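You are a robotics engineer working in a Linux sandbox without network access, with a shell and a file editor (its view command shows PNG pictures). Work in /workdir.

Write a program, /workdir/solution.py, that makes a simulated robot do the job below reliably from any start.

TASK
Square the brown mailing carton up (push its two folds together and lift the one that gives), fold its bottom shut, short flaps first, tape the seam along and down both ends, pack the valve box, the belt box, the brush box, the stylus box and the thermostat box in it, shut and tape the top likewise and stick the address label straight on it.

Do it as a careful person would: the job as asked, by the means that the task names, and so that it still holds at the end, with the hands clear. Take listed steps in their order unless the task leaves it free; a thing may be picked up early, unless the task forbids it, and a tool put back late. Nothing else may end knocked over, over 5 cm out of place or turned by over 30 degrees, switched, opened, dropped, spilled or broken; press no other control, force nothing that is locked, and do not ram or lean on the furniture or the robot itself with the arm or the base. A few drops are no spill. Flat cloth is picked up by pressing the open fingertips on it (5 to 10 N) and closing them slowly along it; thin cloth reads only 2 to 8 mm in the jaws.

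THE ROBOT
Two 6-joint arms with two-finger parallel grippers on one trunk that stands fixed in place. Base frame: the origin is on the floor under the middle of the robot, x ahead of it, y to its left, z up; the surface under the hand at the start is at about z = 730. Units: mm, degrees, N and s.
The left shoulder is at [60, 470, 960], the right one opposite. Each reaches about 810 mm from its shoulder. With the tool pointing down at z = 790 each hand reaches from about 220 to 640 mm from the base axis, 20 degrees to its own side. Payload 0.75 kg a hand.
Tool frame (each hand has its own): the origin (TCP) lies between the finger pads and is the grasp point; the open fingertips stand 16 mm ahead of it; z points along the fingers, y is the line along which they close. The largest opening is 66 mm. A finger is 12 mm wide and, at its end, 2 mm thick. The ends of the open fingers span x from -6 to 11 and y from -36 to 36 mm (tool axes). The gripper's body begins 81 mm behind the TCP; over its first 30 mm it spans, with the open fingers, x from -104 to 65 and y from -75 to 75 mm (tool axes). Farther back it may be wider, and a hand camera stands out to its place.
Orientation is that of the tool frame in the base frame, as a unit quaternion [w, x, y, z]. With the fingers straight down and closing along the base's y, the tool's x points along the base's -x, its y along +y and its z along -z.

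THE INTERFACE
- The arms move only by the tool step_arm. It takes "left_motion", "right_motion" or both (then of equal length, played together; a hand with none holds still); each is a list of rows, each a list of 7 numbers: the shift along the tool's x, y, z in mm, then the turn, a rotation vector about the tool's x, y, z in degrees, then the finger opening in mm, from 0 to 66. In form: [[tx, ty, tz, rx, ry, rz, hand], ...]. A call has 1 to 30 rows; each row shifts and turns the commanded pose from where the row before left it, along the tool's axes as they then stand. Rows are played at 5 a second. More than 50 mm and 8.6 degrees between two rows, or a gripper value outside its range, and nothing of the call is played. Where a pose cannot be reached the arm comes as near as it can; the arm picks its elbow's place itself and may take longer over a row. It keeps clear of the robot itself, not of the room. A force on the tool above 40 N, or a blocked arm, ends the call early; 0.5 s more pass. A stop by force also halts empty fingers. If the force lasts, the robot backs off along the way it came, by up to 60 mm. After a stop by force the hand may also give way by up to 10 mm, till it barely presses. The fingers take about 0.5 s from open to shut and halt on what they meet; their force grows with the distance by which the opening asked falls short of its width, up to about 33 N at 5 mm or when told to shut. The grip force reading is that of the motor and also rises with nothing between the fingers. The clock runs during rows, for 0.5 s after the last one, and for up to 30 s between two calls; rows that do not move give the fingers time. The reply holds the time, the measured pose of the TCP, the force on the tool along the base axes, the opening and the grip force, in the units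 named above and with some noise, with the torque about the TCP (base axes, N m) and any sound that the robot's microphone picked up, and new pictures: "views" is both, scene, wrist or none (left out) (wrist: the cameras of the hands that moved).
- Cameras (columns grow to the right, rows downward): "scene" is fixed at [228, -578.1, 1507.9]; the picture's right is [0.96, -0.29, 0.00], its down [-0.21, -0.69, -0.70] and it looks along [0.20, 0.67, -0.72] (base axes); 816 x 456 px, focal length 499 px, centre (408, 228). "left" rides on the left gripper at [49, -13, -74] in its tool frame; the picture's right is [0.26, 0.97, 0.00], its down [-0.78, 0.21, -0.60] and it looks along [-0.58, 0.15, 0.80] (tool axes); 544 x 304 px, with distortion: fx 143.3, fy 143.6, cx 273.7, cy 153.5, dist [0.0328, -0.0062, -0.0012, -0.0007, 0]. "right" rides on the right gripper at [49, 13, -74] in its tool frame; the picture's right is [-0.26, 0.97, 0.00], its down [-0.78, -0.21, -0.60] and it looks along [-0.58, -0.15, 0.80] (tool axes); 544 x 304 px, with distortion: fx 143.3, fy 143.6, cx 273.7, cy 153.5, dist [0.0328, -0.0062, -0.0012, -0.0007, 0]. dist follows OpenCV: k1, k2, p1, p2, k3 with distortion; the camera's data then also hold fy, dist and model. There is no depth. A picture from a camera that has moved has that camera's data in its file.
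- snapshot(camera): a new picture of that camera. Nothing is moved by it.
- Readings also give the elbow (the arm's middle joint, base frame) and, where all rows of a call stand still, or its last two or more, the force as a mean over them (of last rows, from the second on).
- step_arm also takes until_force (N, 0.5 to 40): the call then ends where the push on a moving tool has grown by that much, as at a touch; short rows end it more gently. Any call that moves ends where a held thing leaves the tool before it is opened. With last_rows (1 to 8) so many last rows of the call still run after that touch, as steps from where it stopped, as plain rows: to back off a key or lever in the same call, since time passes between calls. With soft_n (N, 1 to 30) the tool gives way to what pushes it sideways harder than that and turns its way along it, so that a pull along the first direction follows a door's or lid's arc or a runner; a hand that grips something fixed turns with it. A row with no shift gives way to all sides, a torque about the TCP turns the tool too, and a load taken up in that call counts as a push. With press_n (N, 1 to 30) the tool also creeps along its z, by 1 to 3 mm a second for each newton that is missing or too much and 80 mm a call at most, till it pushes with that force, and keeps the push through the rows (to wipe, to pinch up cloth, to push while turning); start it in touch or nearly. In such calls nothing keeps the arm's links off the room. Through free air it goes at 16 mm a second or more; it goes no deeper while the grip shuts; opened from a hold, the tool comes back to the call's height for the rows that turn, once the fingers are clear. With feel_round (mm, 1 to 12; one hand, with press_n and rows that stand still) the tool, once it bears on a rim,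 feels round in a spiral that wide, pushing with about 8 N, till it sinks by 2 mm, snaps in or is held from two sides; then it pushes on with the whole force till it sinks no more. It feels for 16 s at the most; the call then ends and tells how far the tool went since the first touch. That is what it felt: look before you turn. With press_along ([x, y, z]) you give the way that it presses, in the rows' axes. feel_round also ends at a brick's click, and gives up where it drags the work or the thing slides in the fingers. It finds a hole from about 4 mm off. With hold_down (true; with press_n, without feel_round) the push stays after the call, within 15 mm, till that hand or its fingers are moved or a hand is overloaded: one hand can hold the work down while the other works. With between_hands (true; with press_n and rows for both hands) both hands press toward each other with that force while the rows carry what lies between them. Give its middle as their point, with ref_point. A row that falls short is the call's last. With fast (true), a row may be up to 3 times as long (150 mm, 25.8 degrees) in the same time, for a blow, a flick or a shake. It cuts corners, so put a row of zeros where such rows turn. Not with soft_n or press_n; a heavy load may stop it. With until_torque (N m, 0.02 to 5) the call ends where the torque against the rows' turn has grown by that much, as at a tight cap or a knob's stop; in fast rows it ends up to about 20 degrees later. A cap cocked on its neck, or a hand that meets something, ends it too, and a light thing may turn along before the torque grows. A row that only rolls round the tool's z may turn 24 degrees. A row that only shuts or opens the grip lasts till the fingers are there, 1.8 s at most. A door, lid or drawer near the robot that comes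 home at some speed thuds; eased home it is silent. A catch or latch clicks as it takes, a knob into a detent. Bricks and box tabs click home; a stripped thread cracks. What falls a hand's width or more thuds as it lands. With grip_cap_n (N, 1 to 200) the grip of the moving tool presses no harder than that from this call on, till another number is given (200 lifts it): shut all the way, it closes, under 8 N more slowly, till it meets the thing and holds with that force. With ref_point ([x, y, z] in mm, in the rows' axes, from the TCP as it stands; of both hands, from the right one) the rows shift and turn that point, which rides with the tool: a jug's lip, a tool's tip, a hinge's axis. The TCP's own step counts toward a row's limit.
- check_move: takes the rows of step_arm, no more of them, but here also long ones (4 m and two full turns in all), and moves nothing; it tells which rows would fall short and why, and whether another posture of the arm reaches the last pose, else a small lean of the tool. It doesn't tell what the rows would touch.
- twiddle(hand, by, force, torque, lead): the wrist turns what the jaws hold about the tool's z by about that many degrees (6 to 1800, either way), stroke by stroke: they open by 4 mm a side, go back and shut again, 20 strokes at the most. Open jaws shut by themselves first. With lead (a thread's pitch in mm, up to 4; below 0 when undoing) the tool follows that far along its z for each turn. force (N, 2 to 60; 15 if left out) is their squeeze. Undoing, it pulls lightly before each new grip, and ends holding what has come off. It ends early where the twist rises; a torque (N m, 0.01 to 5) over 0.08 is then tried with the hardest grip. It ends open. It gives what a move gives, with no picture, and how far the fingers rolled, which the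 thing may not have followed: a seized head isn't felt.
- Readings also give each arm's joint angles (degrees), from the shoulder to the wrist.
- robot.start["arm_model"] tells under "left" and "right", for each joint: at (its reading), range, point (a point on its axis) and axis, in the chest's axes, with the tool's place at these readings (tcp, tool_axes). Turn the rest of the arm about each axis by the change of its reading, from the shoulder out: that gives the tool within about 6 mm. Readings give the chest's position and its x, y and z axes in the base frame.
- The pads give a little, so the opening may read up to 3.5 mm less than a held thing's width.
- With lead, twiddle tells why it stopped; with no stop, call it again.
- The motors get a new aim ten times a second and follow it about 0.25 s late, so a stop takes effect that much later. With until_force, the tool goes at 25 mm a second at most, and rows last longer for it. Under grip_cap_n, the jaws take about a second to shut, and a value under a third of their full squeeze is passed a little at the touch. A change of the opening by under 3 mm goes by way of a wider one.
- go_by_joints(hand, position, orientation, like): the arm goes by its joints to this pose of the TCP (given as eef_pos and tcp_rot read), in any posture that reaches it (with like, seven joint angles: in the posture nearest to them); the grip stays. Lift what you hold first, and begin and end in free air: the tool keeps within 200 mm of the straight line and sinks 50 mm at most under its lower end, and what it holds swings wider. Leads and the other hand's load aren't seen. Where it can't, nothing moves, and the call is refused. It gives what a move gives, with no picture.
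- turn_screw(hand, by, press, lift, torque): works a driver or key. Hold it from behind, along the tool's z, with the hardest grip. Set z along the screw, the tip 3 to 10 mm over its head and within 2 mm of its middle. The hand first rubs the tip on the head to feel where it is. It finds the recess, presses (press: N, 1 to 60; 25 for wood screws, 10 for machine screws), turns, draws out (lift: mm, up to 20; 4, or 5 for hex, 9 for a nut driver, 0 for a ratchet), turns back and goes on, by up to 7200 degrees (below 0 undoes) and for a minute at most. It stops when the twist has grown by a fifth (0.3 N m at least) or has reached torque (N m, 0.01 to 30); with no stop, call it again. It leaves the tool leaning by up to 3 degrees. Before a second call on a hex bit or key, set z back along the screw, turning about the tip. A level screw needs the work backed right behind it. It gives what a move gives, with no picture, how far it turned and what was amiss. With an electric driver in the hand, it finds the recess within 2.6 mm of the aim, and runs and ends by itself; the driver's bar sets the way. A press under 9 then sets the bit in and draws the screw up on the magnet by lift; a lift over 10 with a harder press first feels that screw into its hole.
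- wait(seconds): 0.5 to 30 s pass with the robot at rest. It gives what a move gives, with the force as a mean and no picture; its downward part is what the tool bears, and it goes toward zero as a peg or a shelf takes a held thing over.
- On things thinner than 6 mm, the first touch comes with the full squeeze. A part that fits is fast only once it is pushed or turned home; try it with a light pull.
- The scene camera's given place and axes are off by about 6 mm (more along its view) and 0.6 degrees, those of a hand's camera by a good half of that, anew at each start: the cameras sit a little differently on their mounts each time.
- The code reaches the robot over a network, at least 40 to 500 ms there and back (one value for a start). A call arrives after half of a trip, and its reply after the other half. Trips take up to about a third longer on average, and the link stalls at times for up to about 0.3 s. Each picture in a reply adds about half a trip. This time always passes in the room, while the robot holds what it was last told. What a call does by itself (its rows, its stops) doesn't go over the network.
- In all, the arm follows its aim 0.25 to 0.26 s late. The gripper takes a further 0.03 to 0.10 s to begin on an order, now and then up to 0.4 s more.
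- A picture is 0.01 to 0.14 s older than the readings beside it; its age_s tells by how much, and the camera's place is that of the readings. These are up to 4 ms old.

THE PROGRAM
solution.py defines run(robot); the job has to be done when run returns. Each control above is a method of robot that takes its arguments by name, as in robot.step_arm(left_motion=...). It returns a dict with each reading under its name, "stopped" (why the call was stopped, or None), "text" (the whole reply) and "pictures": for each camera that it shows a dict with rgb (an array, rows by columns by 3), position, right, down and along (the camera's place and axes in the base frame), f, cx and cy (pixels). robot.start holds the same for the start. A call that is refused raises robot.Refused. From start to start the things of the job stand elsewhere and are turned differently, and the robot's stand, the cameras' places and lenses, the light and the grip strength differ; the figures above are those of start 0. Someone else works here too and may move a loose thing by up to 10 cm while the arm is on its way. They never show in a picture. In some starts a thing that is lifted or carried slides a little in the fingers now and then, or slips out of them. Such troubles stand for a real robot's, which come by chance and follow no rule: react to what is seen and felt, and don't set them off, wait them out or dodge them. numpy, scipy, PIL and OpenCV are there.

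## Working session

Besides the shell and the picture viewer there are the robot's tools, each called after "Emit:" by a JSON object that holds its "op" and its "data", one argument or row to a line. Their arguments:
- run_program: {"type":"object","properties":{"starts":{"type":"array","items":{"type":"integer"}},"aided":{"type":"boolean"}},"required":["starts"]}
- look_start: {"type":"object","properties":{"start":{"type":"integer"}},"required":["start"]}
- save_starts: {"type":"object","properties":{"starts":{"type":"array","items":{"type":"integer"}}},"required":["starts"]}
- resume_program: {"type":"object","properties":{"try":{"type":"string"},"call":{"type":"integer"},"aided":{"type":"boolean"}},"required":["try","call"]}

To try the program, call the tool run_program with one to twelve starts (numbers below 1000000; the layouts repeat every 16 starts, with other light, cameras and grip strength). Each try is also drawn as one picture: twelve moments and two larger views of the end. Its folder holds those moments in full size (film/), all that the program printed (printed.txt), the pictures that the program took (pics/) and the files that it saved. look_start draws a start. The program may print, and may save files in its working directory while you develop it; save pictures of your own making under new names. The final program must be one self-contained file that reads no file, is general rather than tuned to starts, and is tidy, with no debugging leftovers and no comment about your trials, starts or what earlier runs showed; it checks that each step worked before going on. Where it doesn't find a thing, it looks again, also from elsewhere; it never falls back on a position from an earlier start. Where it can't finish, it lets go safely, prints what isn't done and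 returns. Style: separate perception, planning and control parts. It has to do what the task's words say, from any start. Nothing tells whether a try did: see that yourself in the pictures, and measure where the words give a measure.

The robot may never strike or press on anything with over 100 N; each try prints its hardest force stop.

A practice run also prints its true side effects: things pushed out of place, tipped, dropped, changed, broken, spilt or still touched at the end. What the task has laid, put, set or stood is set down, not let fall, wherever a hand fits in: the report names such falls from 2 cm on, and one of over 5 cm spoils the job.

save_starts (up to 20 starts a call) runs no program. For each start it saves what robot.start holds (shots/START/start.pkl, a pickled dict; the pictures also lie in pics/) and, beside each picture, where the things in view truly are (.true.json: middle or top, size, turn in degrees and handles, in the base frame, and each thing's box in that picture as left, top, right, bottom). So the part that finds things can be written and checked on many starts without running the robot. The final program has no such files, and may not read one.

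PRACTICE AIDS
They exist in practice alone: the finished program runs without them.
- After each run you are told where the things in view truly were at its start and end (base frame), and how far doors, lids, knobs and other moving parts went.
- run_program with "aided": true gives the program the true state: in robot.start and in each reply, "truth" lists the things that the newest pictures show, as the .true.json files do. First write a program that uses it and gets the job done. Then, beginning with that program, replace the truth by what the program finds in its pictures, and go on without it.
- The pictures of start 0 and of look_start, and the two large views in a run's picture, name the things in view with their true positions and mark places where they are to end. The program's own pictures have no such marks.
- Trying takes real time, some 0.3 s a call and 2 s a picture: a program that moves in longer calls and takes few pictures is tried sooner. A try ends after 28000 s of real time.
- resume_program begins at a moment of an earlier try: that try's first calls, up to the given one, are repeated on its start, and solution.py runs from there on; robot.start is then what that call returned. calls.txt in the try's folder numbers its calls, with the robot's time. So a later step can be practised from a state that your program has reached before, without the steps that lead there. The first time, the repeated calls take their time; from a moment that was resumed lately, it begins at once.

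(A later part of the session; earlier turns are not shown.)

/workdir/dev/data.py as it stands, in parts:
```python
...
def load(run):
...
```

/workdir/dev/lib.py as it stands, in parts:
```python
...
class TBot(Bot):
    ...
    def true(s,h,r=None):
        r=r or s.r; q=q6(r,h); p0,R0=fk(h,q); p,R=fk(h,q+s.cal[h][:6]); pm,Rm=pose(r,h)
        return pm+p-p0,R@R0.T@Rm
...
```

```bash
cd /workdir; cat src/d1_layout.py; cat dev/full.py; cat dev/exp.py; diff src_v4/d2_moves.py src_v5/d2_moves.py
```

```text
# ======================================================================================
# Planning, part 1: where on the table the carton is worked on
# ======================================================================================

def ring(us, vs, z):
    """Points about 25 mm apart round a level rectangle."""
    along, across = (np.linspace(*ends, 2 + int(ends[1] - ends[0]) // 25) for ends in (us, vs))
    return np.vstack([block(along, vs, [z]), block(us, across, [z])])


class Station:
    """What a part of the job asks of the carton's place, in the carton's frame: the points that carton and hands
    sweep, those that need the table under them, and the places that the wrists must reach."""

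    def __init__(self, x, y, yaw, swept, resting, wrists):
        self.wish, self.swept, self.resting, self.wrists = Place((x, y, TABLE_Z), yaw), np.vstack(swept), resting, wrists


SQUARING = Station(380, -80, -90,
                   [ring((-215, 190), (-131, 131), 0), ring((-302, -190), (-31, 31), 18), ring((-345, -190), (-75, 75), 55),
                    ring((190, 225), (-31, 31), 5), ring((190, 309), (-50, 50), 58), ring((190, 327), (-75, 75), 90)],
                   block((-190, 190), (-85, 85), [0]), [('right', (-30, 0, 310))])
PACKING = Station(360, 55, -76,
                  [ring((-150, 140), (-90, 90), 0), ring((-200, 113), (-90, 90), 30), ring((113, 285), (-109, -43), 40),
                   ring((113, 333), (-112, 57), 65), ring((-293, 250), (-50, 50), 72), ring((-113, 113), (-152, 152), 95)],
                  block((-60, 60), (-70, 70), [0]), [('right', (99, -58, 440)), ('left', (6, 0, 400)), ('left', (-149, 175, 400))])
TAPING = Station(385, -30, -57,
                 [ring((-125, 125), (-90, 90), 0), ring((-165, 165), (-35, 35), 55), ring((165, 260), (-35, 35), 92),
                  ring((-281, -165), (-25, 25), 70), ring((-275, -165), (-92, 50), 115)],
                 np.vstack([block((-113, 113), [0], [0]), block((-60, 60), (-80, 80), [0])]),
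                 [('right', (-212, -158, 266)), ('left', (-125, 191, 380)), ('right', (262, 0, 320))])


def distance(points, place, low, high):
    """How far points lie outside a block; negative inside it."""
    beyond = np.maximum(low - place.local(points), place.local(points) - high)
    return np.linalg.norm(np.maximum(beyond, 0), axis=-1) + np.minimum(beyond.max(-1), 0)


GRIPPER = np.vstack([block((-6, 11), (-35, 0, 35), [16]), block((-15, 15), (-75, 0, 75), (-111, -81)),
                     block((-104, -60), (-21, 21), (-128, -92)), block([65], (-25, 25), (-111, -66)),
                     block((-28, 28), (-28, 28), (-140, -190, -235))])


class Room:
    """The table and what stands on it: `things` maps shapes to places, `carton` is the block that the carton fills."""

    def __init__(self, things):
        self.things, self.carton = things, None
        self.carried = {hand: np.zeros((0, 3)) for hand in SIDE}

    def blocks(self):
        things = self.things
        return [(Place(TABLE_Z * Z, 0), (-400, -700, -100), (175, 700, 103)),       # the robot's stand
                (things[TABLE], (415, -820, -50), (700, -200, 60)),                 # the cluttered back of the table
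                (things[TABLE], (490, -820, -50), (700, -390, 290)),
                (things[TABLE], (208, 3, -50), (700, 110, 900)),                    # the partition at its left end
                (things[LABEL], (-36, -60, -120), (86, 60, 3)), (things[LABEL], (-57, -38, -20), (0, 38, 3)),
                (things[GUN], (-14, -62, -50), (153, 63, 56)), (things[GUN], (-157, -29, -50), (0, -6, 44)),
                (things[BOARD], (-100, -150, -50), (100, 150, 9)),
                *((things[shape], vec(*BOXES[name]) * (-0.5, -0.5, -1), vec(*BOXES[name]) * (0.5, 0.5, 1))
                  for name, shape in BOX_SHAPES.items() if shape in things)]

    def strain(self, station, origins, yaw):
        """For an array of origins: by how much the station lacks room, table and reach there."""
        def spread(points):
            return origins[:, None] + np.asarray(points, float) @ rz(yaw).T

        swept = spread(station.swept)
        lacks = [20 - distance(swept, *solid).min(1) for solid in self.blocks()]
        lacks.append(-self.things[TABLE].local(spread(station.resting))[..., 0].min(1))
        lacks += [0.6 * (np.linalg.norm(spread([wrist])[:, 0] - shoulder(hand), axis=1) - 545) for hand, wrist in station.wrists]
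        return np.linalg.norm(np.maximum(lacks, 0), axis=0)

    def choose(self, station):
        """The place near the wished one that suits the station best."""
        wish = best = station.wish
        for step in (24, 8, 3):
            span = np.arange(-3, 4) * step
            origins, options = best.origin + block(span, span, [0]), []
            for turned in best.yaw + span / 6:
                cost = (self.strain(station, origins, turned) ** 2 + (np.linalg.norm(origins - wish.origin, axis=1) / 10) ** 2
                        + ((turned - wish.yaw) / 1.5) ** 2)
                options.append((cost.min(), Place(origins[cost.argmin()], turned)))
            best = min(options, key=lambda option: option[0])[1]
        return best

    def shortfall(self, station, place, best):
        """By how much the place is worse than the best one."""
        here, there = (self.strain(station, p.origin[None], p.yaw)[0] for p in (place, best))
        return here - there

    def detour(self, flat, goal):
        """The place by way of which the flat carton slides to the goal with the least rubbing on other things."""
        def cost(via):
            path = [a.toward(b, share) for a, b in ((flat, via), (via, goal)) for share in np.linspace(0.1, 1, 8)]
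            points = np.array([place.origin + ring((-190, 190), (-131, 131), 4) @ place.R.T for place in path])
            rubbing = sum((np.maximum(10 - distance(points, *solid).min(1), 0) ** 2).sum() for solid in self.blocks())
            return rubbing + flat.gap(via) + via.gap(goal)

        middle = flat.toward(goal, 0.5)
        return min((Place(middle.origin + shift, flat.toward(goal, share).yaw)
                    for shift in block((0, -25, -50, 20), (0, 25, 50, 80, -25), [0]) for share in (0.5, 0.1, 1)), key=cost)

    def gap(self, points):
        return min(points[:, 2].min() - TABLE_Z, *(distance(points, *solid).min() for solid in self.blocks() + [self.carton] if solid))

    def leeway(self, moving, **joints):
        """How near the moving arms come to anything, the other arm included, in this posture."""
        clouds = {}
        for hand, q in joints.items():
            points, _, tcp, R = chain(hand, q)
            forearm = np.linspace(points[2], points[3], 5) - 30 * Z
            clouds[hand] = np.vstack([tcp + np.vstack([GRIPPER, self.carried[hand]]) @ R.T, forearm])
        return min(self.gap(np.vstack([clouds[hand] for hand in moving])),
                   np.linalg.norm(clouds['left'][:, None] - clouds['right'], axis=2).min() - 15)

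    def route(self, starts, goals):
        """The legs of a swing that keeps clear: straight if that will do, else with the arms raised on the way."""
        def posture(a, b, share):
            return {**starts, **{hand: between(a[hand], b[hand], share) for hand in goals}}

        def raised(joints, by):
            return {hand: np.maximum(joints[hand] - vec(0, by, 0, 0, 0, 0), JOINT_LOW + 20 * vec(0, 1, 0, 0, 0, 0)) for hand in goals}

        def spare(joints):
            """The leeway beyond what is asked, which grows with the distance from the swing's ends."""
            asked = (leeway + 0.25 * min(np.linalg.norm(forward(hand, joints[hand])[0] - forward(hand, end[hand])[0]) for hand in goals)
                     for end, leeway in ends)
            return self.leeway(goals, **joints) - min(42, *asked)

        ends, options = [(end, self.leeway(goals, **end)) for end in (starts, {**starts, **goals})], []
        for first, last in (0, 0), (12, 0), (0, 12), (15, 15), (30, 10), (10, 30), (30, 30), (45, 45):
            legs = [raised(starts, first)] * (first > 0) + [raised(goals, last)] * (last > 0) + [goals]
            options.append((min(spare(posture(a, b, share)) for a, b in zip([starts] + legs, legs)
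                                for share in np.linspace(0, 1, 3 + int(max(np.abs(b[h] - a[h]).max() for h in goals) / 8))), legs))
            if options[-1][0] >= -5:
                break
        return max(options, key=lambda option: option[0])[1]
"""Runs the job with logging, overlays and checkpoints."""
import sys; sys.path.insert(0,'/workdir/dev')
from data import *
import exp, io, time
SH={'FLAT':FLAT,'TABLE':TABLE,'BOARD':BOARD,'LABEL':LABEL,'GUN':GUN,**BOX_SHAPES}; SN={id(v):k for k,v in SH.items()}
fmt=lambda p:'none' if p is None else f'({p.origin[0]:.0f},{p.origin[1]:.0f},{p.yaw:.1f})'
class P(pickle.Pickler):
    def persistent_id(s,o): return SN.get(id(o)) or ('robot' if isinstance(o,Tap) else None)
class U(pickle.Unpickler):
    def persistent_load(s,k): return SH.get(k) or s.tap
    def find_class(s,m,n): return getattr(exp,n) if m=='exp' else super().find_class(m,n)
TAP=[None]
def angles():
    d={t['name'][21:].replace(' flap','').replace(' bottom','B').replace(' top','T').replace(' wall','W').replace('left','l').replace('right','r').replace('front','f').replace('back','b'):round(t['now']) for t in TAP[0].now if 'now' in t}
    return ' '.join(f'{k}={d[k]}' for k in sorted(d,key=lambda k:k[::-1]))
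def true_of(shape):
    T=TAP[0].truth; n=SN.get(id(shape))
    try:
        if n=='FLAT': return flat_truth(T)
        if n: t=T[{'LABEL':'address label','GUN':'red tape gun'}.get(n,n+' box')]; return Place(t['centre'],t['yaw'])
        t=T['brown mailing carton']; c=V(*t['centre'])
        if c[2]>750: c+=heading(t['yaw']+90)*(81.5 if c[2]>830 else -81.5)
        return Place(c,t['yaw'])
    except KeyError: return None
def true_carton(T):
    n='brown mailing carton'; g=lambda k:T.get(n+' '+k,{}).get('now',np.nan); t=T[n]; c=V(*t['centre']); lw=g('left wall')
    if c[2]<750: return Place(V(*(c+80*cos_sin(lw)[0]*heading(t['yaw']))[:2],730),t['yaw']),dict(skew=90-lw)
    head=c[2]>830; s=1 if head else -1; c=c+81.5*heading(t['yaw']+s*lw); k='bottom' if head else 'top'
    return Place(V(*c[:2],730),t['yaw']),dict(skew=s*(90-lw),left=g(f'left {k} flap'),right=g(f'right {k} flap'),near=g(f"{'front' if head else 'back'} {k} flap"),far=g(f"{'back' if head else 'front'} {k} flap"))
def overlay(views,things):
    ims=[cv2.resize(draw(v,things),(544,304),interpolation=cv2.INTER_AREA) for v in views]; cv2.imwrite(f'o{TAP[0].n:03d}.jpg',np.hstack(ims))
_match=Eyes.match
def match(views,shape,guess,*a):
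    r=_match(views,shape,guess,*a)
    if len(views)<6:
        if id(shape) in SN: print(f'  {TAP[0].n} see {SN[id(shape)]} {fmt(r[0])} {r[1]:.2f} {r[2]} guess {fmt(guess)} true {fmt(true_of(shape))}')
        overlay(views,{shape:r[0]})
    return r
Eyes.match=staticmethod(match)
_carton=Eyes.carton
def carton(s,views,form,guess,*a):
    r=_carton(s,views,form,guess,*a)
    if form:
        try: p,tf=true_carton(TAP[0].truth); t=f'true {fmt(p)} '+' '.join(f'{v:.0f}' for v in tf.values())
        except Exception: t=''
        if r: sh=carton_shape(r[1]); overlay(views,{sh:r[0]}); print(f'  {TAP[0].n} carton {fmt(r[0])}',*[round(r[1][k]) for k in SPREADS if k in form],'%.2f %d'%agreement(views,sh,r[0]),'guess',fmt(guess),t)
        else: print(f'  {TAP[0].n} carton NOT FOUND',t)
    return r
Eyes.carton=carton
_shoot=Eyes.shoot
def shoot(s,*c):
    vs=_shoot(s,*c)
    for v in vs: v.raw=v.rgb.astype(np.uint8)
    return vs
Eyes.shoot=shoot
PICS=set()
def mark(s,name):
    b=s.body; o=[]
    if name in PICS: r=b.robot.snapshot(camera='scene'); cv2.imwrite(f'v{b.robot.n:03d}_scene{name}.png',r['pictures']['scene']['rgb'][...,::-1]); o=[angles()]
    if name in (): b.robot.snapshot(camera='right'); b.robot.snapshot(camera='left'); o.append(str({k:v for k,v in b.robot.truth.get('address label',{}).items() if k in('centre','yaw')}))
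    if name=='gun':
        if s.body.arms['right'].q[3]==0: b.robot.snapshot(camera='right')
        return
    if len(name)<15:
        for h in SIDE: a=b.aim(h); w=b.where(h,a.at); o+=[h[0],'dp',(w.p-a.p).round(),'F',b.force(h).round(),b.width(h)]
    print(' ',b.robot.n,'--',name,*o)
Moves.mark=mark
_taped=Eyes.taped
def taped(views,rim):
    r=_taped(views,rim); print('   taped %.2f'%r); return r
Eyes.taped=staticmethod(taped)
class Stop(Exception): pass
def runner(state=None,until=None,pics=(),extra=None,hook=None,patience=99):
    def run(robot):
        tap=TAP[0]=Tap(robot); PICS.update(pics); out=sys.stdout; sys.stdout=open('dev.txt','w',buffering=1); first=0; seen=set(); count=[0]
        st=state(robot) if callable(state) else state
        if st:
            u=U(open(glob.glob(f'/workdir/runs/{st[0]}*/ck_{st[1]}.pkl')[0],'rb')); u.tap=tap; job,tap.n,first=u.load()
        else: job=Job(tap)
        def begin(m,k,name):
            if until is not None and k>=until: raise Stop()
            print(f'STEP {k} {name} call {tap.n} t={job.body.reply["clock"]:.0f}')
            r=job.body.reply; job.body.reply={k:v for k,v in r.items() if k!='pictures'}; job.views=[]
            P(open(f'ck_{k}.pkl' if k not in seen else f'ck_{k}_{tap.n}.pkl','wb')).dump((job,tap.n,k)); seen.add(k)
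            if hook: hook(job,k)
        Moves.begin=begin
        def let_go(m):
            e=sys.exc_info(); print('   at',[f'{f.name}:{f.lineno}' for f in traceback.extract_tb(e[2])[1:]],'call',tap.n); print('trouble',tap.n,str(e[1])[:90],file=out)
            tap.snapshot(camera='scene'); print('  ',angles()); count[0]+=1
            if count[0]>patience: raise Stop()
            return _let_go(m)
        Moves.let_go=let_go
        try:
            if extra: extra(job)
            else: print('UNDONE',len(job.run(first)),file=out)
            print('END',tap.n,job.body.reply['clock'])
        except Stop: print('STOPPED',tap.n)
        except Exception as e:
            print('FAILED',repr(e),[f'{f.name}:{f.lineno}' for f in traceback.extract_tb(e.__traceback__)[1:]]); print('FAILED',repr(e),file=out)
        finally: pickle.dump(tap.log,open('log.pkl','wb')); sys.stdout=out
    return run
_let_go=Moves.let_go
def by_clock(*options):
    def pick(robot):
        def t(o):
            u=U(open(glob.glob(f'/workdir/runs/{o[0]}*/ck_{o[1]}.pkl')[0],'rb')); u.tap=None; r=u.load()[0].body.reply
            return abs(r['clock']-robot.start['clock'])+np.abs(V(*r['left_eef_pos'])-robot.start.get('left_eef_pos',r['left_eef_pos'])).sum()
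        return min(options,key=t)
    return pick
"""Development harness: loads the parts in src/ and adds logging, checkpoints and truth printing."""
import glob, pickle, copy, os, traceback
for _f in sorted(glob.glob('/workdir/src/*.py')): exec(compile(open(_f).read(),_f,'exec'))
np.set_printoptions(precision=1, suppress=True, linewidth=200)
V=vec
CAL={0:{'left':V(1.1,.3,-.8,-2.6,1.9,-.2, 0,-.2,0,-.1,-1.1,2.2),'right':V(.4,.7,-.7,-.6,.4,-1.1, 0,.4,0,.7,.6,-1.4)},
< truncated lines 255-283 >
...ply.items() if k!='pictures'},mem=s.mem),open(f'ck_{name}.pkl','wb')); print('checkpoint',name,'call',s.robot.n)
    def pic(s,c,name=''):
        r=s.robot.snapshot(camera=c); cv2.imwrite(f'v{s.robot.n:03d}_{c}{name}.png',r['pictures'][c]['rgb'][...,::-1]); return r
    def show(s,*hands,tag=''):
        o=[]
        for h in hands:
            a=s.aim(h); w=s.where(h,a.at); o+=[h[0],'p',w.p,'dp',w.p-a.p,'dR',rotvec(w.R@a.R.T).round(),'F',s.force(h).round(),'w',s.width(h)]
        print(s.robot.n,tag,*o)
    def thing(s,name):
        for k,t in s.robot.truth.items():
            if k.endswith(name): return t
    def angles(s):
        d={t['name'][21:].replace(' flap','').replace(' bottom','B').replace(' top','T').replace(' wall','W'):round(t['now'],1) for t in s.robot.now if 'now' in t}
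        c=[t for t in s.robot.now if t['name'].endswith('carton')]
        print('    ',' '.join(f'{k}={d[k]:g}' for k in sorted(d,key=lambda k:k[::-1])))
def experiment(cal=None,state=None):
    def deco(f):
        def run(robot):
            b=Dev(robot,cal,state)
            try: f(b)
            except Trouble as e: print('TROUBLE',e); print(''.join(traceback.format_tb(e.__traceback__)[1:2])); b.pic('scene')
            finally: pickle.dump(b.robot.log,open('log.pkl','wb'))
        return run
    return deco
HAND=np.array([(x,y,z) for x in(-15,15) for y in(-75,0,75) for z in(-81,-111)]+[(x,y,z) for x in(-104,-60) for y in(-21,21) for z in(-92,-128)]+[(65,y,z) for y in(-25,25) for z in(-66,-111)]+[(x,y,z) for x,y in((40,0),(-40,0),(0,40),(0,-40)) for z in(-140,-200,-235)],float)
def boxdist(P,lo,hi):
    d=np.maximum(lo-P,P-hi); return np.where(d.max(1)>0,np.linalg.norm(np.maximum(d,0),axis=1),d.max(1)).min()
class Dry(Dev):
    """Kinematics only: prints the joint angles and clearances of each move."""
    feeder=V(559,-280,0); quiet=False
    def __init__(s,state=None):
        if state: d=pickle.load(open(glob.glob(f'/workdir/runs/{state[0]}*/ck_{state[1]}.pkl')[0],'rb')); s.arms,s.mem,s.reply=d['arms'],d['mem'],d['reply']
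        else:
            s.arms={h:Arm(h) for h in SIDE}; s.mem={}
            for h,a in s.arms.items(): a.q=PARK[h]; a.aim=Way(*forward(h,a.q))
        s.robot=s; s.n=0; s.t=0; s.sounds=[]
    def play(s,steps,still=0,**o):
        n=max(map(len,steps.values())); s.t+=n/5+.7; pts={}
        for h,a in s.arms.items():
            Q=[q for q,_ in steps.get(h,[(a.q,0)])]; Q+=Q[-1:]*(n-len(Q)); pts[h]=np.array([p+HAND@R.T for p,R in (forward(h,q) for q in Q)])
        gap=min(np.linalg.norm(l[:,None]-r[None],axis=2).min() for l,r in zip(pts['left'],pts['right']))
        fr=[f for f in traceback.extract_stack() if f.filename.endswith(('d_job.py','solution.py')) and f.name not in('both','enter','approach','park')][-1]
        for h,st in steps.items():
            a=s.arms[h]; Q=np.array([a.q]+[q for q,_ in st]); a.q,a.aim=st[-1]; P=pts[h].reshape(-1,3)
            c=dict(table=P[:,2].min()-730,slab=boxdist(P,V(-400,-700,0),V(170,700,833)),feeder=boxdist(P,s.feeder+V(-60,-62,0),s.feeder+V(85,62,805)),hands=gap)
            w=[f'{k}={v:.0f}' for k,v in c.items() if v<(20 if k!='hands' else 33)]
            if Q[:,2].min()<50: w+=[f'q3={Q[:,2].min():.0f}']
            if np.abs(Q[:,4]).min()<12 and traceback.extract_stack()[-2].name!='swing': w+=['q5~0']
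            if np.abs(Q[:,[3,5]]).max()>165: w+=['limit']
            if np.abs(np.diff(Q,axis=0)).max()>14: w+=[f'step={np.abs(np.diff(Q,axis=0)).max():.0f}']
            if w or not s.quiet: print(fr.name[:12],fr.lineno,h[0],len(st),a.q.round(),*w)
    def joints(s,h): return s.arms[h].q
    def wait(s,seconds): s.t+=seconds
    def pic(s,*a): pass
    def ck(s,*a): pass
    def show(s,*a,**k): pass
    def angles(s): pass
    def thing(s,n): pass
_experiment=experiment
def experiment(cal=None,state=None):
    def deco(f):
        if f.__module__=='__main__': f(Dry(state))
        return _experiment(cal,state)(f)
    return deco
def gunpose(b,C,G):
    t=b.thing('gun'); d=G.T@(V(*t['handles'][0])-V(*t['centre'])); c=G.T@(V(*t['centre'])-C)
    L=np.degrees(np.arctan2(-d[0],d[2]))-10.6; co,s=cos_sin(L)
    heard=[l for r in b.robot.log[getattr(b,'_h',0):] for l in r.get('text','').split('\n') if l.startswith('heard')]
    b._h=len(b.robot.log); print('     gun roller',V(c[0]+141*s-48*co,c[1]-1.5*d[1],c[2]-141*co-48*s),'lean',round(L,1),heard)
Dev.gunpose=gunpose; Dry.gunpose=lambda *a:None
def true_place(b,z,guess):
    if isinstance(b,Dry): return Place(V(*guess[:2],z),guess[2])
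    b.pic('scene'); t=b.thing('carton'); c=V(*t['centre']); c+=heading(t['yaw']+90)*(81.5 if c[2]>830 else -81.5); print('   carton',c[:2],t['yaw'],end=''); b.angles()
    return Place(V(*c[:2],z),t['yaw'])
def job(b):
    j=Moves(b); j.__dict__.update(b.mem)
    def mark(name): print('--',name); b.pic('scene',name); b.angles(); b.show('left','right')
    j.mark=mark; return j
def save(j,name):
    j.body.mem={k:v for k,v in j.__dict__.items() if k not in('body','eyes','mark')}; j.body.ck(name)
at=lambda p,z:Place(V(p[0],p[1],z),p[2])
Dry.quiet=True
Dry.snapshot=lambda *a,**k:None
13,15c13,16
< GUN_TO_TOOL = pointing(0, 90, 180)
< GUN_GRIP, GUN_ROLLER, GUN_RIM, GUN_MASS = vec(-44, -17.5, 22), vec(141, -48, 29), vec(141, -48, 0), vec(25, 0, 29)
< GUN_READY = vec(0, -15, 113, 0, -18, 0)
---
> GUN_SLANT = 18      # fingers that cross the handle aslant bear on more of its length, and so hold more torque
> GUN_TO_TOOL = pointing(0, 90 + GUN_SLANT, 180)
> GUN_GRIP, GUN_ROLLER, GUN_RIM, GUN_MASS = vec(-48, -17.5, 24), vec(141, -48, 29), vec(141, -48, 0), vec(25, 0, 29)
> GUN_READY = vec(0, -15, 113, 0, -8 - GUN_SLANT, 0)
16a18,19
> LABEL_SPOT = (4, -41, 1.5)                              # on the near top flap, beside the seam
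> HANGING_LABEL = block((-20, 0, 20), [-20], (70, 85))    # points of the pinched label's lower half, in the tool's frame
39a43
>         self.label_held = False
145c149,154
<             return pusher(18 + 162 * c, 4 + 160 * s, np.interp(angle, (20, 70, 100, 140), (65, 55, 55, 68)), push)
---
>             return pusher(18 + 162 * c, 4 + 160 * s, np.interp(angle, (20, 70), (65, 55)), push)
> 
>         def bending(angle, pitch, down=0.0):
>             """The flat ends of the fingers bear on the upper fold, and hold it by friction."""
>             c, s = cos_sin(angle)
>             return pusher(18 + 162 * c, 4 + 163.5 * s, pitch, -down * Z)
171c180
<         body.move(right=raising(96, vec(-1, 0, -7)))
---
>         body.move(right=[bending(95, 55), bending(96, 58, 3.5), bending(97, 75, 6)], turn=4)
174c183,187
<         body.move(right=[raising(angle, -down * Z) for angle, down in ((110, 7), (125, 5.5), (140, 4))], speed=8)
---
>         body.move(right=[bending(101, 75, 7), bending(113, 75, 7)], speed=8)
>         self.mark('over')
>         if body.lag('right')[2] < -7:
>             raise Trouble('the fingers have slipped off the upper fold')
>         body.move(right=[bending(126, 72, 5.5), bending(140, 68, 4)], speed=8)
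177c190
<         body.move(right=[raising(angle) for angle in (125, 105, 85, 65)], speed=10)
---
>         body.move(right=[bending(125, 64), raising(105), raising(85), raising(65)], speed=10)
289,290c302,303
<         def finger(end, v, z, push=NO_FORCE):
<             R = pointing(max(170, 95 - rim.yaw), 50, 180) if end > 0 else pointing(0, 55)
---
>         def finger(end, v, z, push=NO_FORCE, lean=0.0):
>             R = rx(lean) @ pointing(max(170, 95 - rim.yaw), 50, 180) if end > 0 else pointing(0, 55)
295,296c308,310
<             v, z = (87 - 81 * s, 81 * c - 27) if angle < 0 else (81.5 - 52 * s + 5 * c, 52 * c + 5 * s)
<             return finger(end, v, z, push * vec(0, end * c, -s))
---
>             radius = np.interp(angle, (-45, 0, 45, 90), (54, 60, 64, 56))
>             v, z = (87 - 81 * s, 81 * c - 81 + radius) if angle < 0 else (81.5 - radius * s + 5 * c, radius * c + 5 * s)
>             return finger(end, v, z, push * vec(0, end * c, -s), np.interp(angle, (0, 60), (0, 15)))
298,299c312,313
<         def across(z, push=0.0):
<             return rim.way((-72, 28, z), pointing(0, 25), 0, -push * Z)
---
>         def across(z, down=0.0, back=0.0):
>             return rim.way((-72, 26, z), pointing(0, 25), 0, vec(0, -back, -down))
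301c315
<         def fold(hand):
---
>         def fold(hand, **holding):
304c318
<             self.both(on_flap, (-65, 0), (-45, 0), (-20, 1.5), (0, 2.5), (30, 3), (60, 3.5), (90, 4), (97, 10), hands=[hand], speed=11)
---
>             self.body.move(**{hand: [on_flap(HANDS[hand], *step) for step in arc]}, **holding, speed=11)
306c320
<             if np.linalg.norm(self.body.lag(hand)) > 27:
---
>             if np.linalg.norm(self.body.lag(hand)) > 30 or self.body.lag(hand)[2] < -9:
308a323
>         arc = (-65, 0), (-45, 0), (-20, 1.5), (0, 2.5), (30, 3), (60, 3.5), (90, 4), (97, 10)
312c327
<         fold('right')
---
>         fold('right', left=[across(-8, 15, push * cos_sin(angle)[0]) for angle, push in arc])
385c400
<             q = vec(*q[:3], start[3] + (84 - start[3]) * share, start[4] + (88 - start[4]) * share, start[5])
---
>             q = vec(*q[:3], start[3] + (90 - start[3]) * share, start[4] + (88 + GUN_SLANT - start[4]) * share, start[5])
389c404
<                 miss = gun.point(*GUN_RIM) - 25 * share * X + (lift + 12 * np.hypot(*R[2, :2])) * Z - rim
---
>                 miss = gun.point(*GUN_RIM) - 25 * share * X + (lift + 12 * np.hypot(*(R @ GUN_TO_TOOL[2])[:2])) * Z - rim
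396,397c411,415
<         """The postures by way of which the lifted gun goes to work. They keep the hand level, so the gun does not pivot in the jaws."""
<         return [aloft, vec(aloft[0], -15, 108, 90, 70, aloft[5]), vec(0, -15, 108, 90, -18, aloft[5]), GUN_READY]
---
>         """The postures by way of which the lifted gun goes to work. They keep it on edge, so that it does not pivot in the jaws."""
>         rolling = [between(vec(0, -15, 108, 90, -18, aloft[5]), GUN_READY, share) for share in (0, 0.3, 0.55, 1)]
>         for q in rolling:
>             q[2] -= np.degrees(np.arcsin(forward('right', q)[1][2] @ GUN_TO_TOOL[2]))
>         return [aloft, vec(aloft[0], -15, 108, 90, 70 + GUN_SLANT, aloft[5]), *rolling]
401c419
<         for twist in sorted(range(-12, 13), key=abs):
---
>         for twist in sorted(range(-15, 16), key=abs):
447a466,469
>         def offside(u):
>             """Makes up for the gun's giving sideways in the fingers."""
>             return np.interp(u, (-94, 56, 94, 126), (4, 1, -7, -5))
> 
450,451c472,474
<             R = np.array([[s, c, 0], [0, 0, -1], [-c, s, 0]])
<             return rim.way(trim + (u, 0, z + 1.5), R @ GUN_TO_TOOL, push=vec(along, 0, -down), at=nose)
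---
>             bank = np.interp(z, (-48, -10), (12, 0)) * np.interp(lean, (30, 52), (0, 1))      # keeps the hand off the robot's stand
>             R = rx(-bank) @ np.array([[s, c, 0], [0, 0, -1], [-c, s, 0]])
>             return rim.way(trim + (u, offside(u), z + 1.5), R @ GUN_TO_TOOL, push=vec(along, 0, -down), at=nose)
458c481
<                 trim[1] = np.clip(trim[1] - 0.6 * v, -25, 25)
---
>                 trim[1] = np.clip(trim[1] + 0.6 * (offside(specs[-1][0]) - v), -25, 25)
468,469c491,492
<             """A load on the roller twists the handle, which shows in the jaws' opening."""
<             return body.width('right') < free + 0.7
---
>             """A load on the roller twists the handle, which shows in the wrist's torque and in the jaws' opening."""
>             return body.width('right') < free + 0.7 or body.twist('right') < 0.22
472c495
<             return lambda u, z: body.twist('right') > twist or body.width('right') > free + 4.3
---
>             return lambda u, z: body.twist('right') > twist or body.width('right') > free + 3.3 * twist
475c498
<             return rim.way((-35, 58, z), pointing(-45, 45), 0, -push * Z)
---
>             return rim.way((-35, 58, z), pointing(-56, 42), 0, -push * Z)
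477c500
<         ready = roller(180, 50, -8)
---
>         ready = roller(180, 50, -14)
479,480c502,503
<         body.move(right=roller(152, -20, -8))
<         body.move(right=roller(148, -50, -8), speed=10)
---
>         body.move(right=roller(152, -20, -14))
>         body.move(right=roller(146, -46, -14), speed=10)
483,485c506,508
<         roll((126, -51, -8, -8), until=pressing(0.9), nudge=(-7, 0))
<         roll((126, -26, -8, -8), speed=6)
<         roll((126, -7, -8, -8), until=lambda u, z: z > -14, nudge=(0, 6))
---
>         roll((126, -46, -14, -8.5), until=pressing(0.8), nudge=(-7, 0))
>         roll((126, -22, -14, -9), speed=6)
>         roll((126, -3, -14, -9), until=lambda u, z: z > -10, nudge=(0, 6))
487,488c510,511
<         roll((126, -2, -8, -1.5), (126, 22, -8, -1.5), until=lambda u, z: z > 14, nudge=(0, 6), speed=7)
<         roll((100, 20, -8, -1.5), until=lambda u, z: u < 104 and unloaded(), nudge=(-5, 3))
---
>         roll((126, -2, -14, -1.5), (126, 22, -12, -1.5), until=lambda u, z: z > 14, nudge=(0, 6), speed=7)
>         roll((100, 20, -2, -1.5), until=lambda u, z: u < 104 and unloaded(), nudge=(-5, 3))
490,491c513,514
<         roll((94, 12, -8, -1.5, 10), (56, 12, -6, -1.5, 10), speed=7, until=lambda u, z: z > 0, tries=1)
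<         roll((15, 12, -5, -1.5, 10), speed=8)
---
>         roll((96, 12, 3, -1.5, 9), (60, 12, 4, -1.5, 9), speed=7, until=lambda u, z: z > 0, tries=1)
>         roll((26, 12, 2, -1.5, 9), speed=8)
494c517
<         roll((-35, 12, 0, -1, 10), speed=8)
---
>         roll((-30, 12, 6, -1, 10), speed=8)
497,498c520,521
<         roll((-94, 12, 35, 0, 8), speed=6)
<         roll((-110, 12, 44, 0, 5), (-124, 5, 51, 0, 3), (-129, -10, 53, 0, 3), speed=4,
---
>         roll((-94, 12, 35, 0, 7), speed=6)
>         roll((-110, 12, 44, 0, 4), (-124, 5, 52, 0, 2.5), (-129, -10, 57, 0, 2.5), speed=4,
501,503c524,526
<         roll((-128, -14, 53, 8, 4), speed=4, until=pressing(0.55), nudge=(7, 0))
<         roll((-129, -34, 53, 8.5, 5), speed=6)
<         roll((-129, -53, 53, 8.5, 5), speed=6, until=lambda u, z: z < -42, nudge=(0, -7))
---
>         roll((-128, -7, 58, 8, 3), speed=4, until=pressing(0.55), nudge=(7, 0))
>         roll((-128, -28, 58, 9.5, 5), speed=6)
>         roll((-127, -48, 56, 10.5, 5), speed=6, until=lambda u, z: z < -38, nudge=(0, -7))
505c528
<         body.move(right=roller(-127, -56, 32, 6.4, 4.8), speed=3, turn=4)
---
>         body.move(right=roller(-127, -54, 36, 6.4, 4.8), speed=3, turn=4)
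523c546,547
<         self.carrying('right', points=block((-40, 40), (-100, 100), (20, 110)))
---
>         self.mark('peeled')
>         self.label_held = True
534a559
>         self.carrying('right', points=block((-40, 40), (-100, 100), (20, 110)))
536c561
<         spot = last_look()
---
>         spot = last_look(body.where('right').tcp + HANGING_LABEL @ body.where('right').R.T)
540a566
>         self.label_held = False
```

```bash
cd /workdir; python3 - <<'E'
import json,glob
for f in sorted(glob.glob('shots/0/pics/*scene*.true.json')):
    d=json.load(open(f))
    print(json.dumps(d)[:5000])
E
ls shots/0 shots/0/pics; ls runs | tail -30; ls dev; tail -5 runs/072_start33/printed.txt; cat runs/072_start33/*.txt | grep -iv "^ *[0-9]" | head -60
```

```text
{"time_s": 0.0, "things": [{"name": "brown mailing carton", "centre": [394.0, 5.0, 732.0], "size": [220.0, 101.0, 4.0], "yaw": -94.0, "tilt": 0, "foot_top_z": [730.0, 733.0]}, {"name": "valve box", "centre": [498.0, 416.0, 758.0], "size": [104.0, 38.0, 38.0], "yaw": -32.0, "tilt": 0, "foot_top_z": [739.0, 777.0], "box": [377, 130, 419, 156]}, {"name": "brown mailing carton inside", "top": [350.0, 8.0, 813.0], "size": [208.0, 148.0], "yaw": -94.0}, {"name": "belt box", "centre": [445.0, 312.0, 751.0], "size": [84.0, 55.0, 24.0], "yaw": -32.0, "tilt": 0, "foot_top_z": [739.0, 763.0], "box": [368, 164, 408, 188]}, {"name": "brush box", "centre": [391.0, 477.0, 753.0], "size": [66.0, 42.0, 28.0], "yaw": -32.0, "tilt": 0, "foot_top_z": [739.0, 767.0], "box": [348, 129, 366, 149]}, {"name": "stylus box", "centre": [358.0, 361.0, 750.0], "size": [50.0, 36.0, 22.0], "yaw": -32.0, "tilt": 0, "foot_top_z": [739.0, 761.0]}, {"name": "thermostat box", "centre": [294.0, 418.0, 755.0], "size": [46.0, 46.0, 32.0], "yaw": -32.0,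 "tilt": 0, "foot_top_z": [739.0, 771.0]}, {"name": "address label", "centre": [545.0, -254.0, 805.0], "size": [76.0, 114.0, 0.0], "yaw": -104.0, "tilt": 0, "foot_top_z": [804.0, 806.0], "box": [502, 331, 584, 377]}, {"name": "brown mailing carton left bottom flap", "centre": [309.0, 41.0, 738.0], "handles": [[275.0, 17.0, 739.0]], "moves": "turns", "axis": [-0.07, -1.0, 0.03], "pivot": [349.0, 38.0, 738.0], "now": 0.0, "shut_open": [90.0, 0.0], "box": [334, 245, 386, 311]}, {"name": "brown mailing carton front bottom flap", "centre": [303.0, 11.0, 732.0], "handles": [[273.0, 49.0, 732.0]], "moves": "turns", "axis": [0.07, 1.0, 0.0], "pivot": [344.0, 8.0, 732.0], "now": 0.0, "shut_open": [90.0, 0.0], "box": [332, 253, 384, 313]}, {"name": "brown mailing carton left wall", "centre": [396.0, 35.0, 738.0], "moves": "turns", "axis": [-1.0, 0.07, 0.0], "pivot": [391.0, -45.0, 739.0], "now": 2.0, "shut_open": [90.0, 0.0], "box": [371, 236, 435, 303]}, {"name": "brown mailing carton back bottom flap", "centre": [292.0, -149.0, 741.0], "handles": [[258.0, -182.0, 741.0]], "moves": "turns", "axis": [-0.07, -1.0, 0.0], "pivot": [333.0, -151.0, 741.0], "now": 0.0, "shut_open": [90.0, 0.0], "box": [342, 305, 411, 425]}, {"name": "brown mailing carton back wall", "centre": [383.0, -155.0, 741.0], "moves": "turns", "axis": [-1.0, 0.07, 0.0], "pivot": [376.0, -265.0, 739.0], "now": 178.0, "shut_open": [90.0, 0.0], "box": [384, 293, 473, 415]}, {"name": "brown mailing carton right bottom flap", "centre": [294.0, -179.0, 735.0], "handles": [[264.0, -151.0, 734.0]], "moves": "turns", "axis": [0.07, 1.0, -0.03], "pivot": [335.0, -182.0, 735.0], "now": -0.0, "shut_open": [90.0, 0.0], "box": [364, 413, 411, 425]}, {"name": "brown mailing carton left top flap", "centre": [483.0, 29.0, 738.0],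 "handles": [[516.0, 27.0, 738.0]], "moves": "turns", "axis": [0.07, 1.0, -0.03], "pivot": [443.0, 32.0, 738.0], "now": 0.0, "shut_open": [90.0, 0.0], "box": [415, 231, 474, 293]}, {"name": "order board", "centre": [397.0, 401.0, 734.0], "size": [200.0, 300.0, 9.0], "yaw": -122.0, "tilt": 0, "foot_top_z": [730.0, 739.0], "box": [333, 136, 428, 198]}]}
shots/0:
pics
start.pkl

shots/0/pics:
000_left.json
000_left.png
000_left.true.json
000_right.json
000_right.png
000_right.true.json
000_scene.json
000_scene.png
000_scene.true.json
065_start25
065_start28
066_start24
067_start18
068_start21
069_start18
070_start18
070_start20
070_start21
070_start23
070_start24
070_start25
070_start26
070_start27
071_start18
071_start24
071_start25
071_start28
071_start29
071_start30
071_start31
071_start33
072_start18
072_start20
072_start23
072_start24
072_start31
072_start33
072_start34
072_start35
__pycache__
bs.py
cal_005_start0.pkl
cal_005_start3.pkl
calls.py
cchk.py
data.py
dry.py
dry2.py
dry3.py
dur.py
e1.py
edgefit.py
exp.py
full.py
gchk.py
gchk2.py
gh.py
gunhand.py
gunlog.py
gv.py
hchk.py
jl.py
lab.py
lg.py
lib.py
ob.py
off.py
pics.py
rel.py
rig0.pkl
rig1.pkl
rig10.pkl
rig11.pkl
rig12.pkl
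rig13.pkl
rig14.pkl
rig15.pkl
rig2.pkl
rig3.pkl
rig4.pkl
rig5.pkl
rig6.pkl
rig7.pkl
rig8.pkl
rig9.pkl
s_gun.py
s_tape.py
sq.py
st.pkl
st4.pkl
sub.py
t_base.py
t_box.py
t_buckle.py
t_cal.py
t_cal2.py
t_design.py
t_det.py
t_free.py
t_geo.py
t_gunik.py
t_gunmass.py
t_id.py
t_kdiff.py
t_leaf.py
t_mould.py
t_press.py
t_r.py
t_room.py
t_seg.py
t_stiff.py
t_stiff2.py
t_stiff3.py
t_stiff4.py
t_stiff5.py
t_survey.py
t_table.py
t_things.py
t_worlds.py
t_wr.py
tails.py
tchk.py
tp.py
tq.py
unfold.py
x_tape1.py
UNDONE 0
STEP 0 find the things call 0 t=0
STEP 1 square the carton up call 35 t=82
STEP 2 stand it on its top flaps call 76 t=166
STEP 3 spread the long bottom flaps call 89 t=201
STEP 4 fold the short bottom flaps call 101 t=229
STEP 5 fold the long bottom flaps call 112 t=264
STEP 6 tape the bottom call 128 t=318
   taped 1.00
STEP 7 turn the carton over call 205 t=487
STEP 8 spread the long top flaps call 219 t=531
STEP 9 pack the valve box call 231 t=561
STEP 10 pack the belt box call 264 t=625
STEP 11 pack the brush box call 284 t=666
STEP 12 pack the stylus box call 304 t=702
STEP 13 pack the thermostat box call 325 t=740
STEP 14 see the packed carton call 343 t=775
STEP 15 fold the short top flaps call 347 t=779
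STEP 16 fold the long top flaps call 358 t=814
STEP 17 tape the top call 374 t=867
   taped 1.00
STEP 18 stick the label on call 454 t=1040
STEP 19 rub the label down call 494 t=1137
STEP 20 clear the hands call 509 t=1165
END 510 1170.5
UNDONE 0
```

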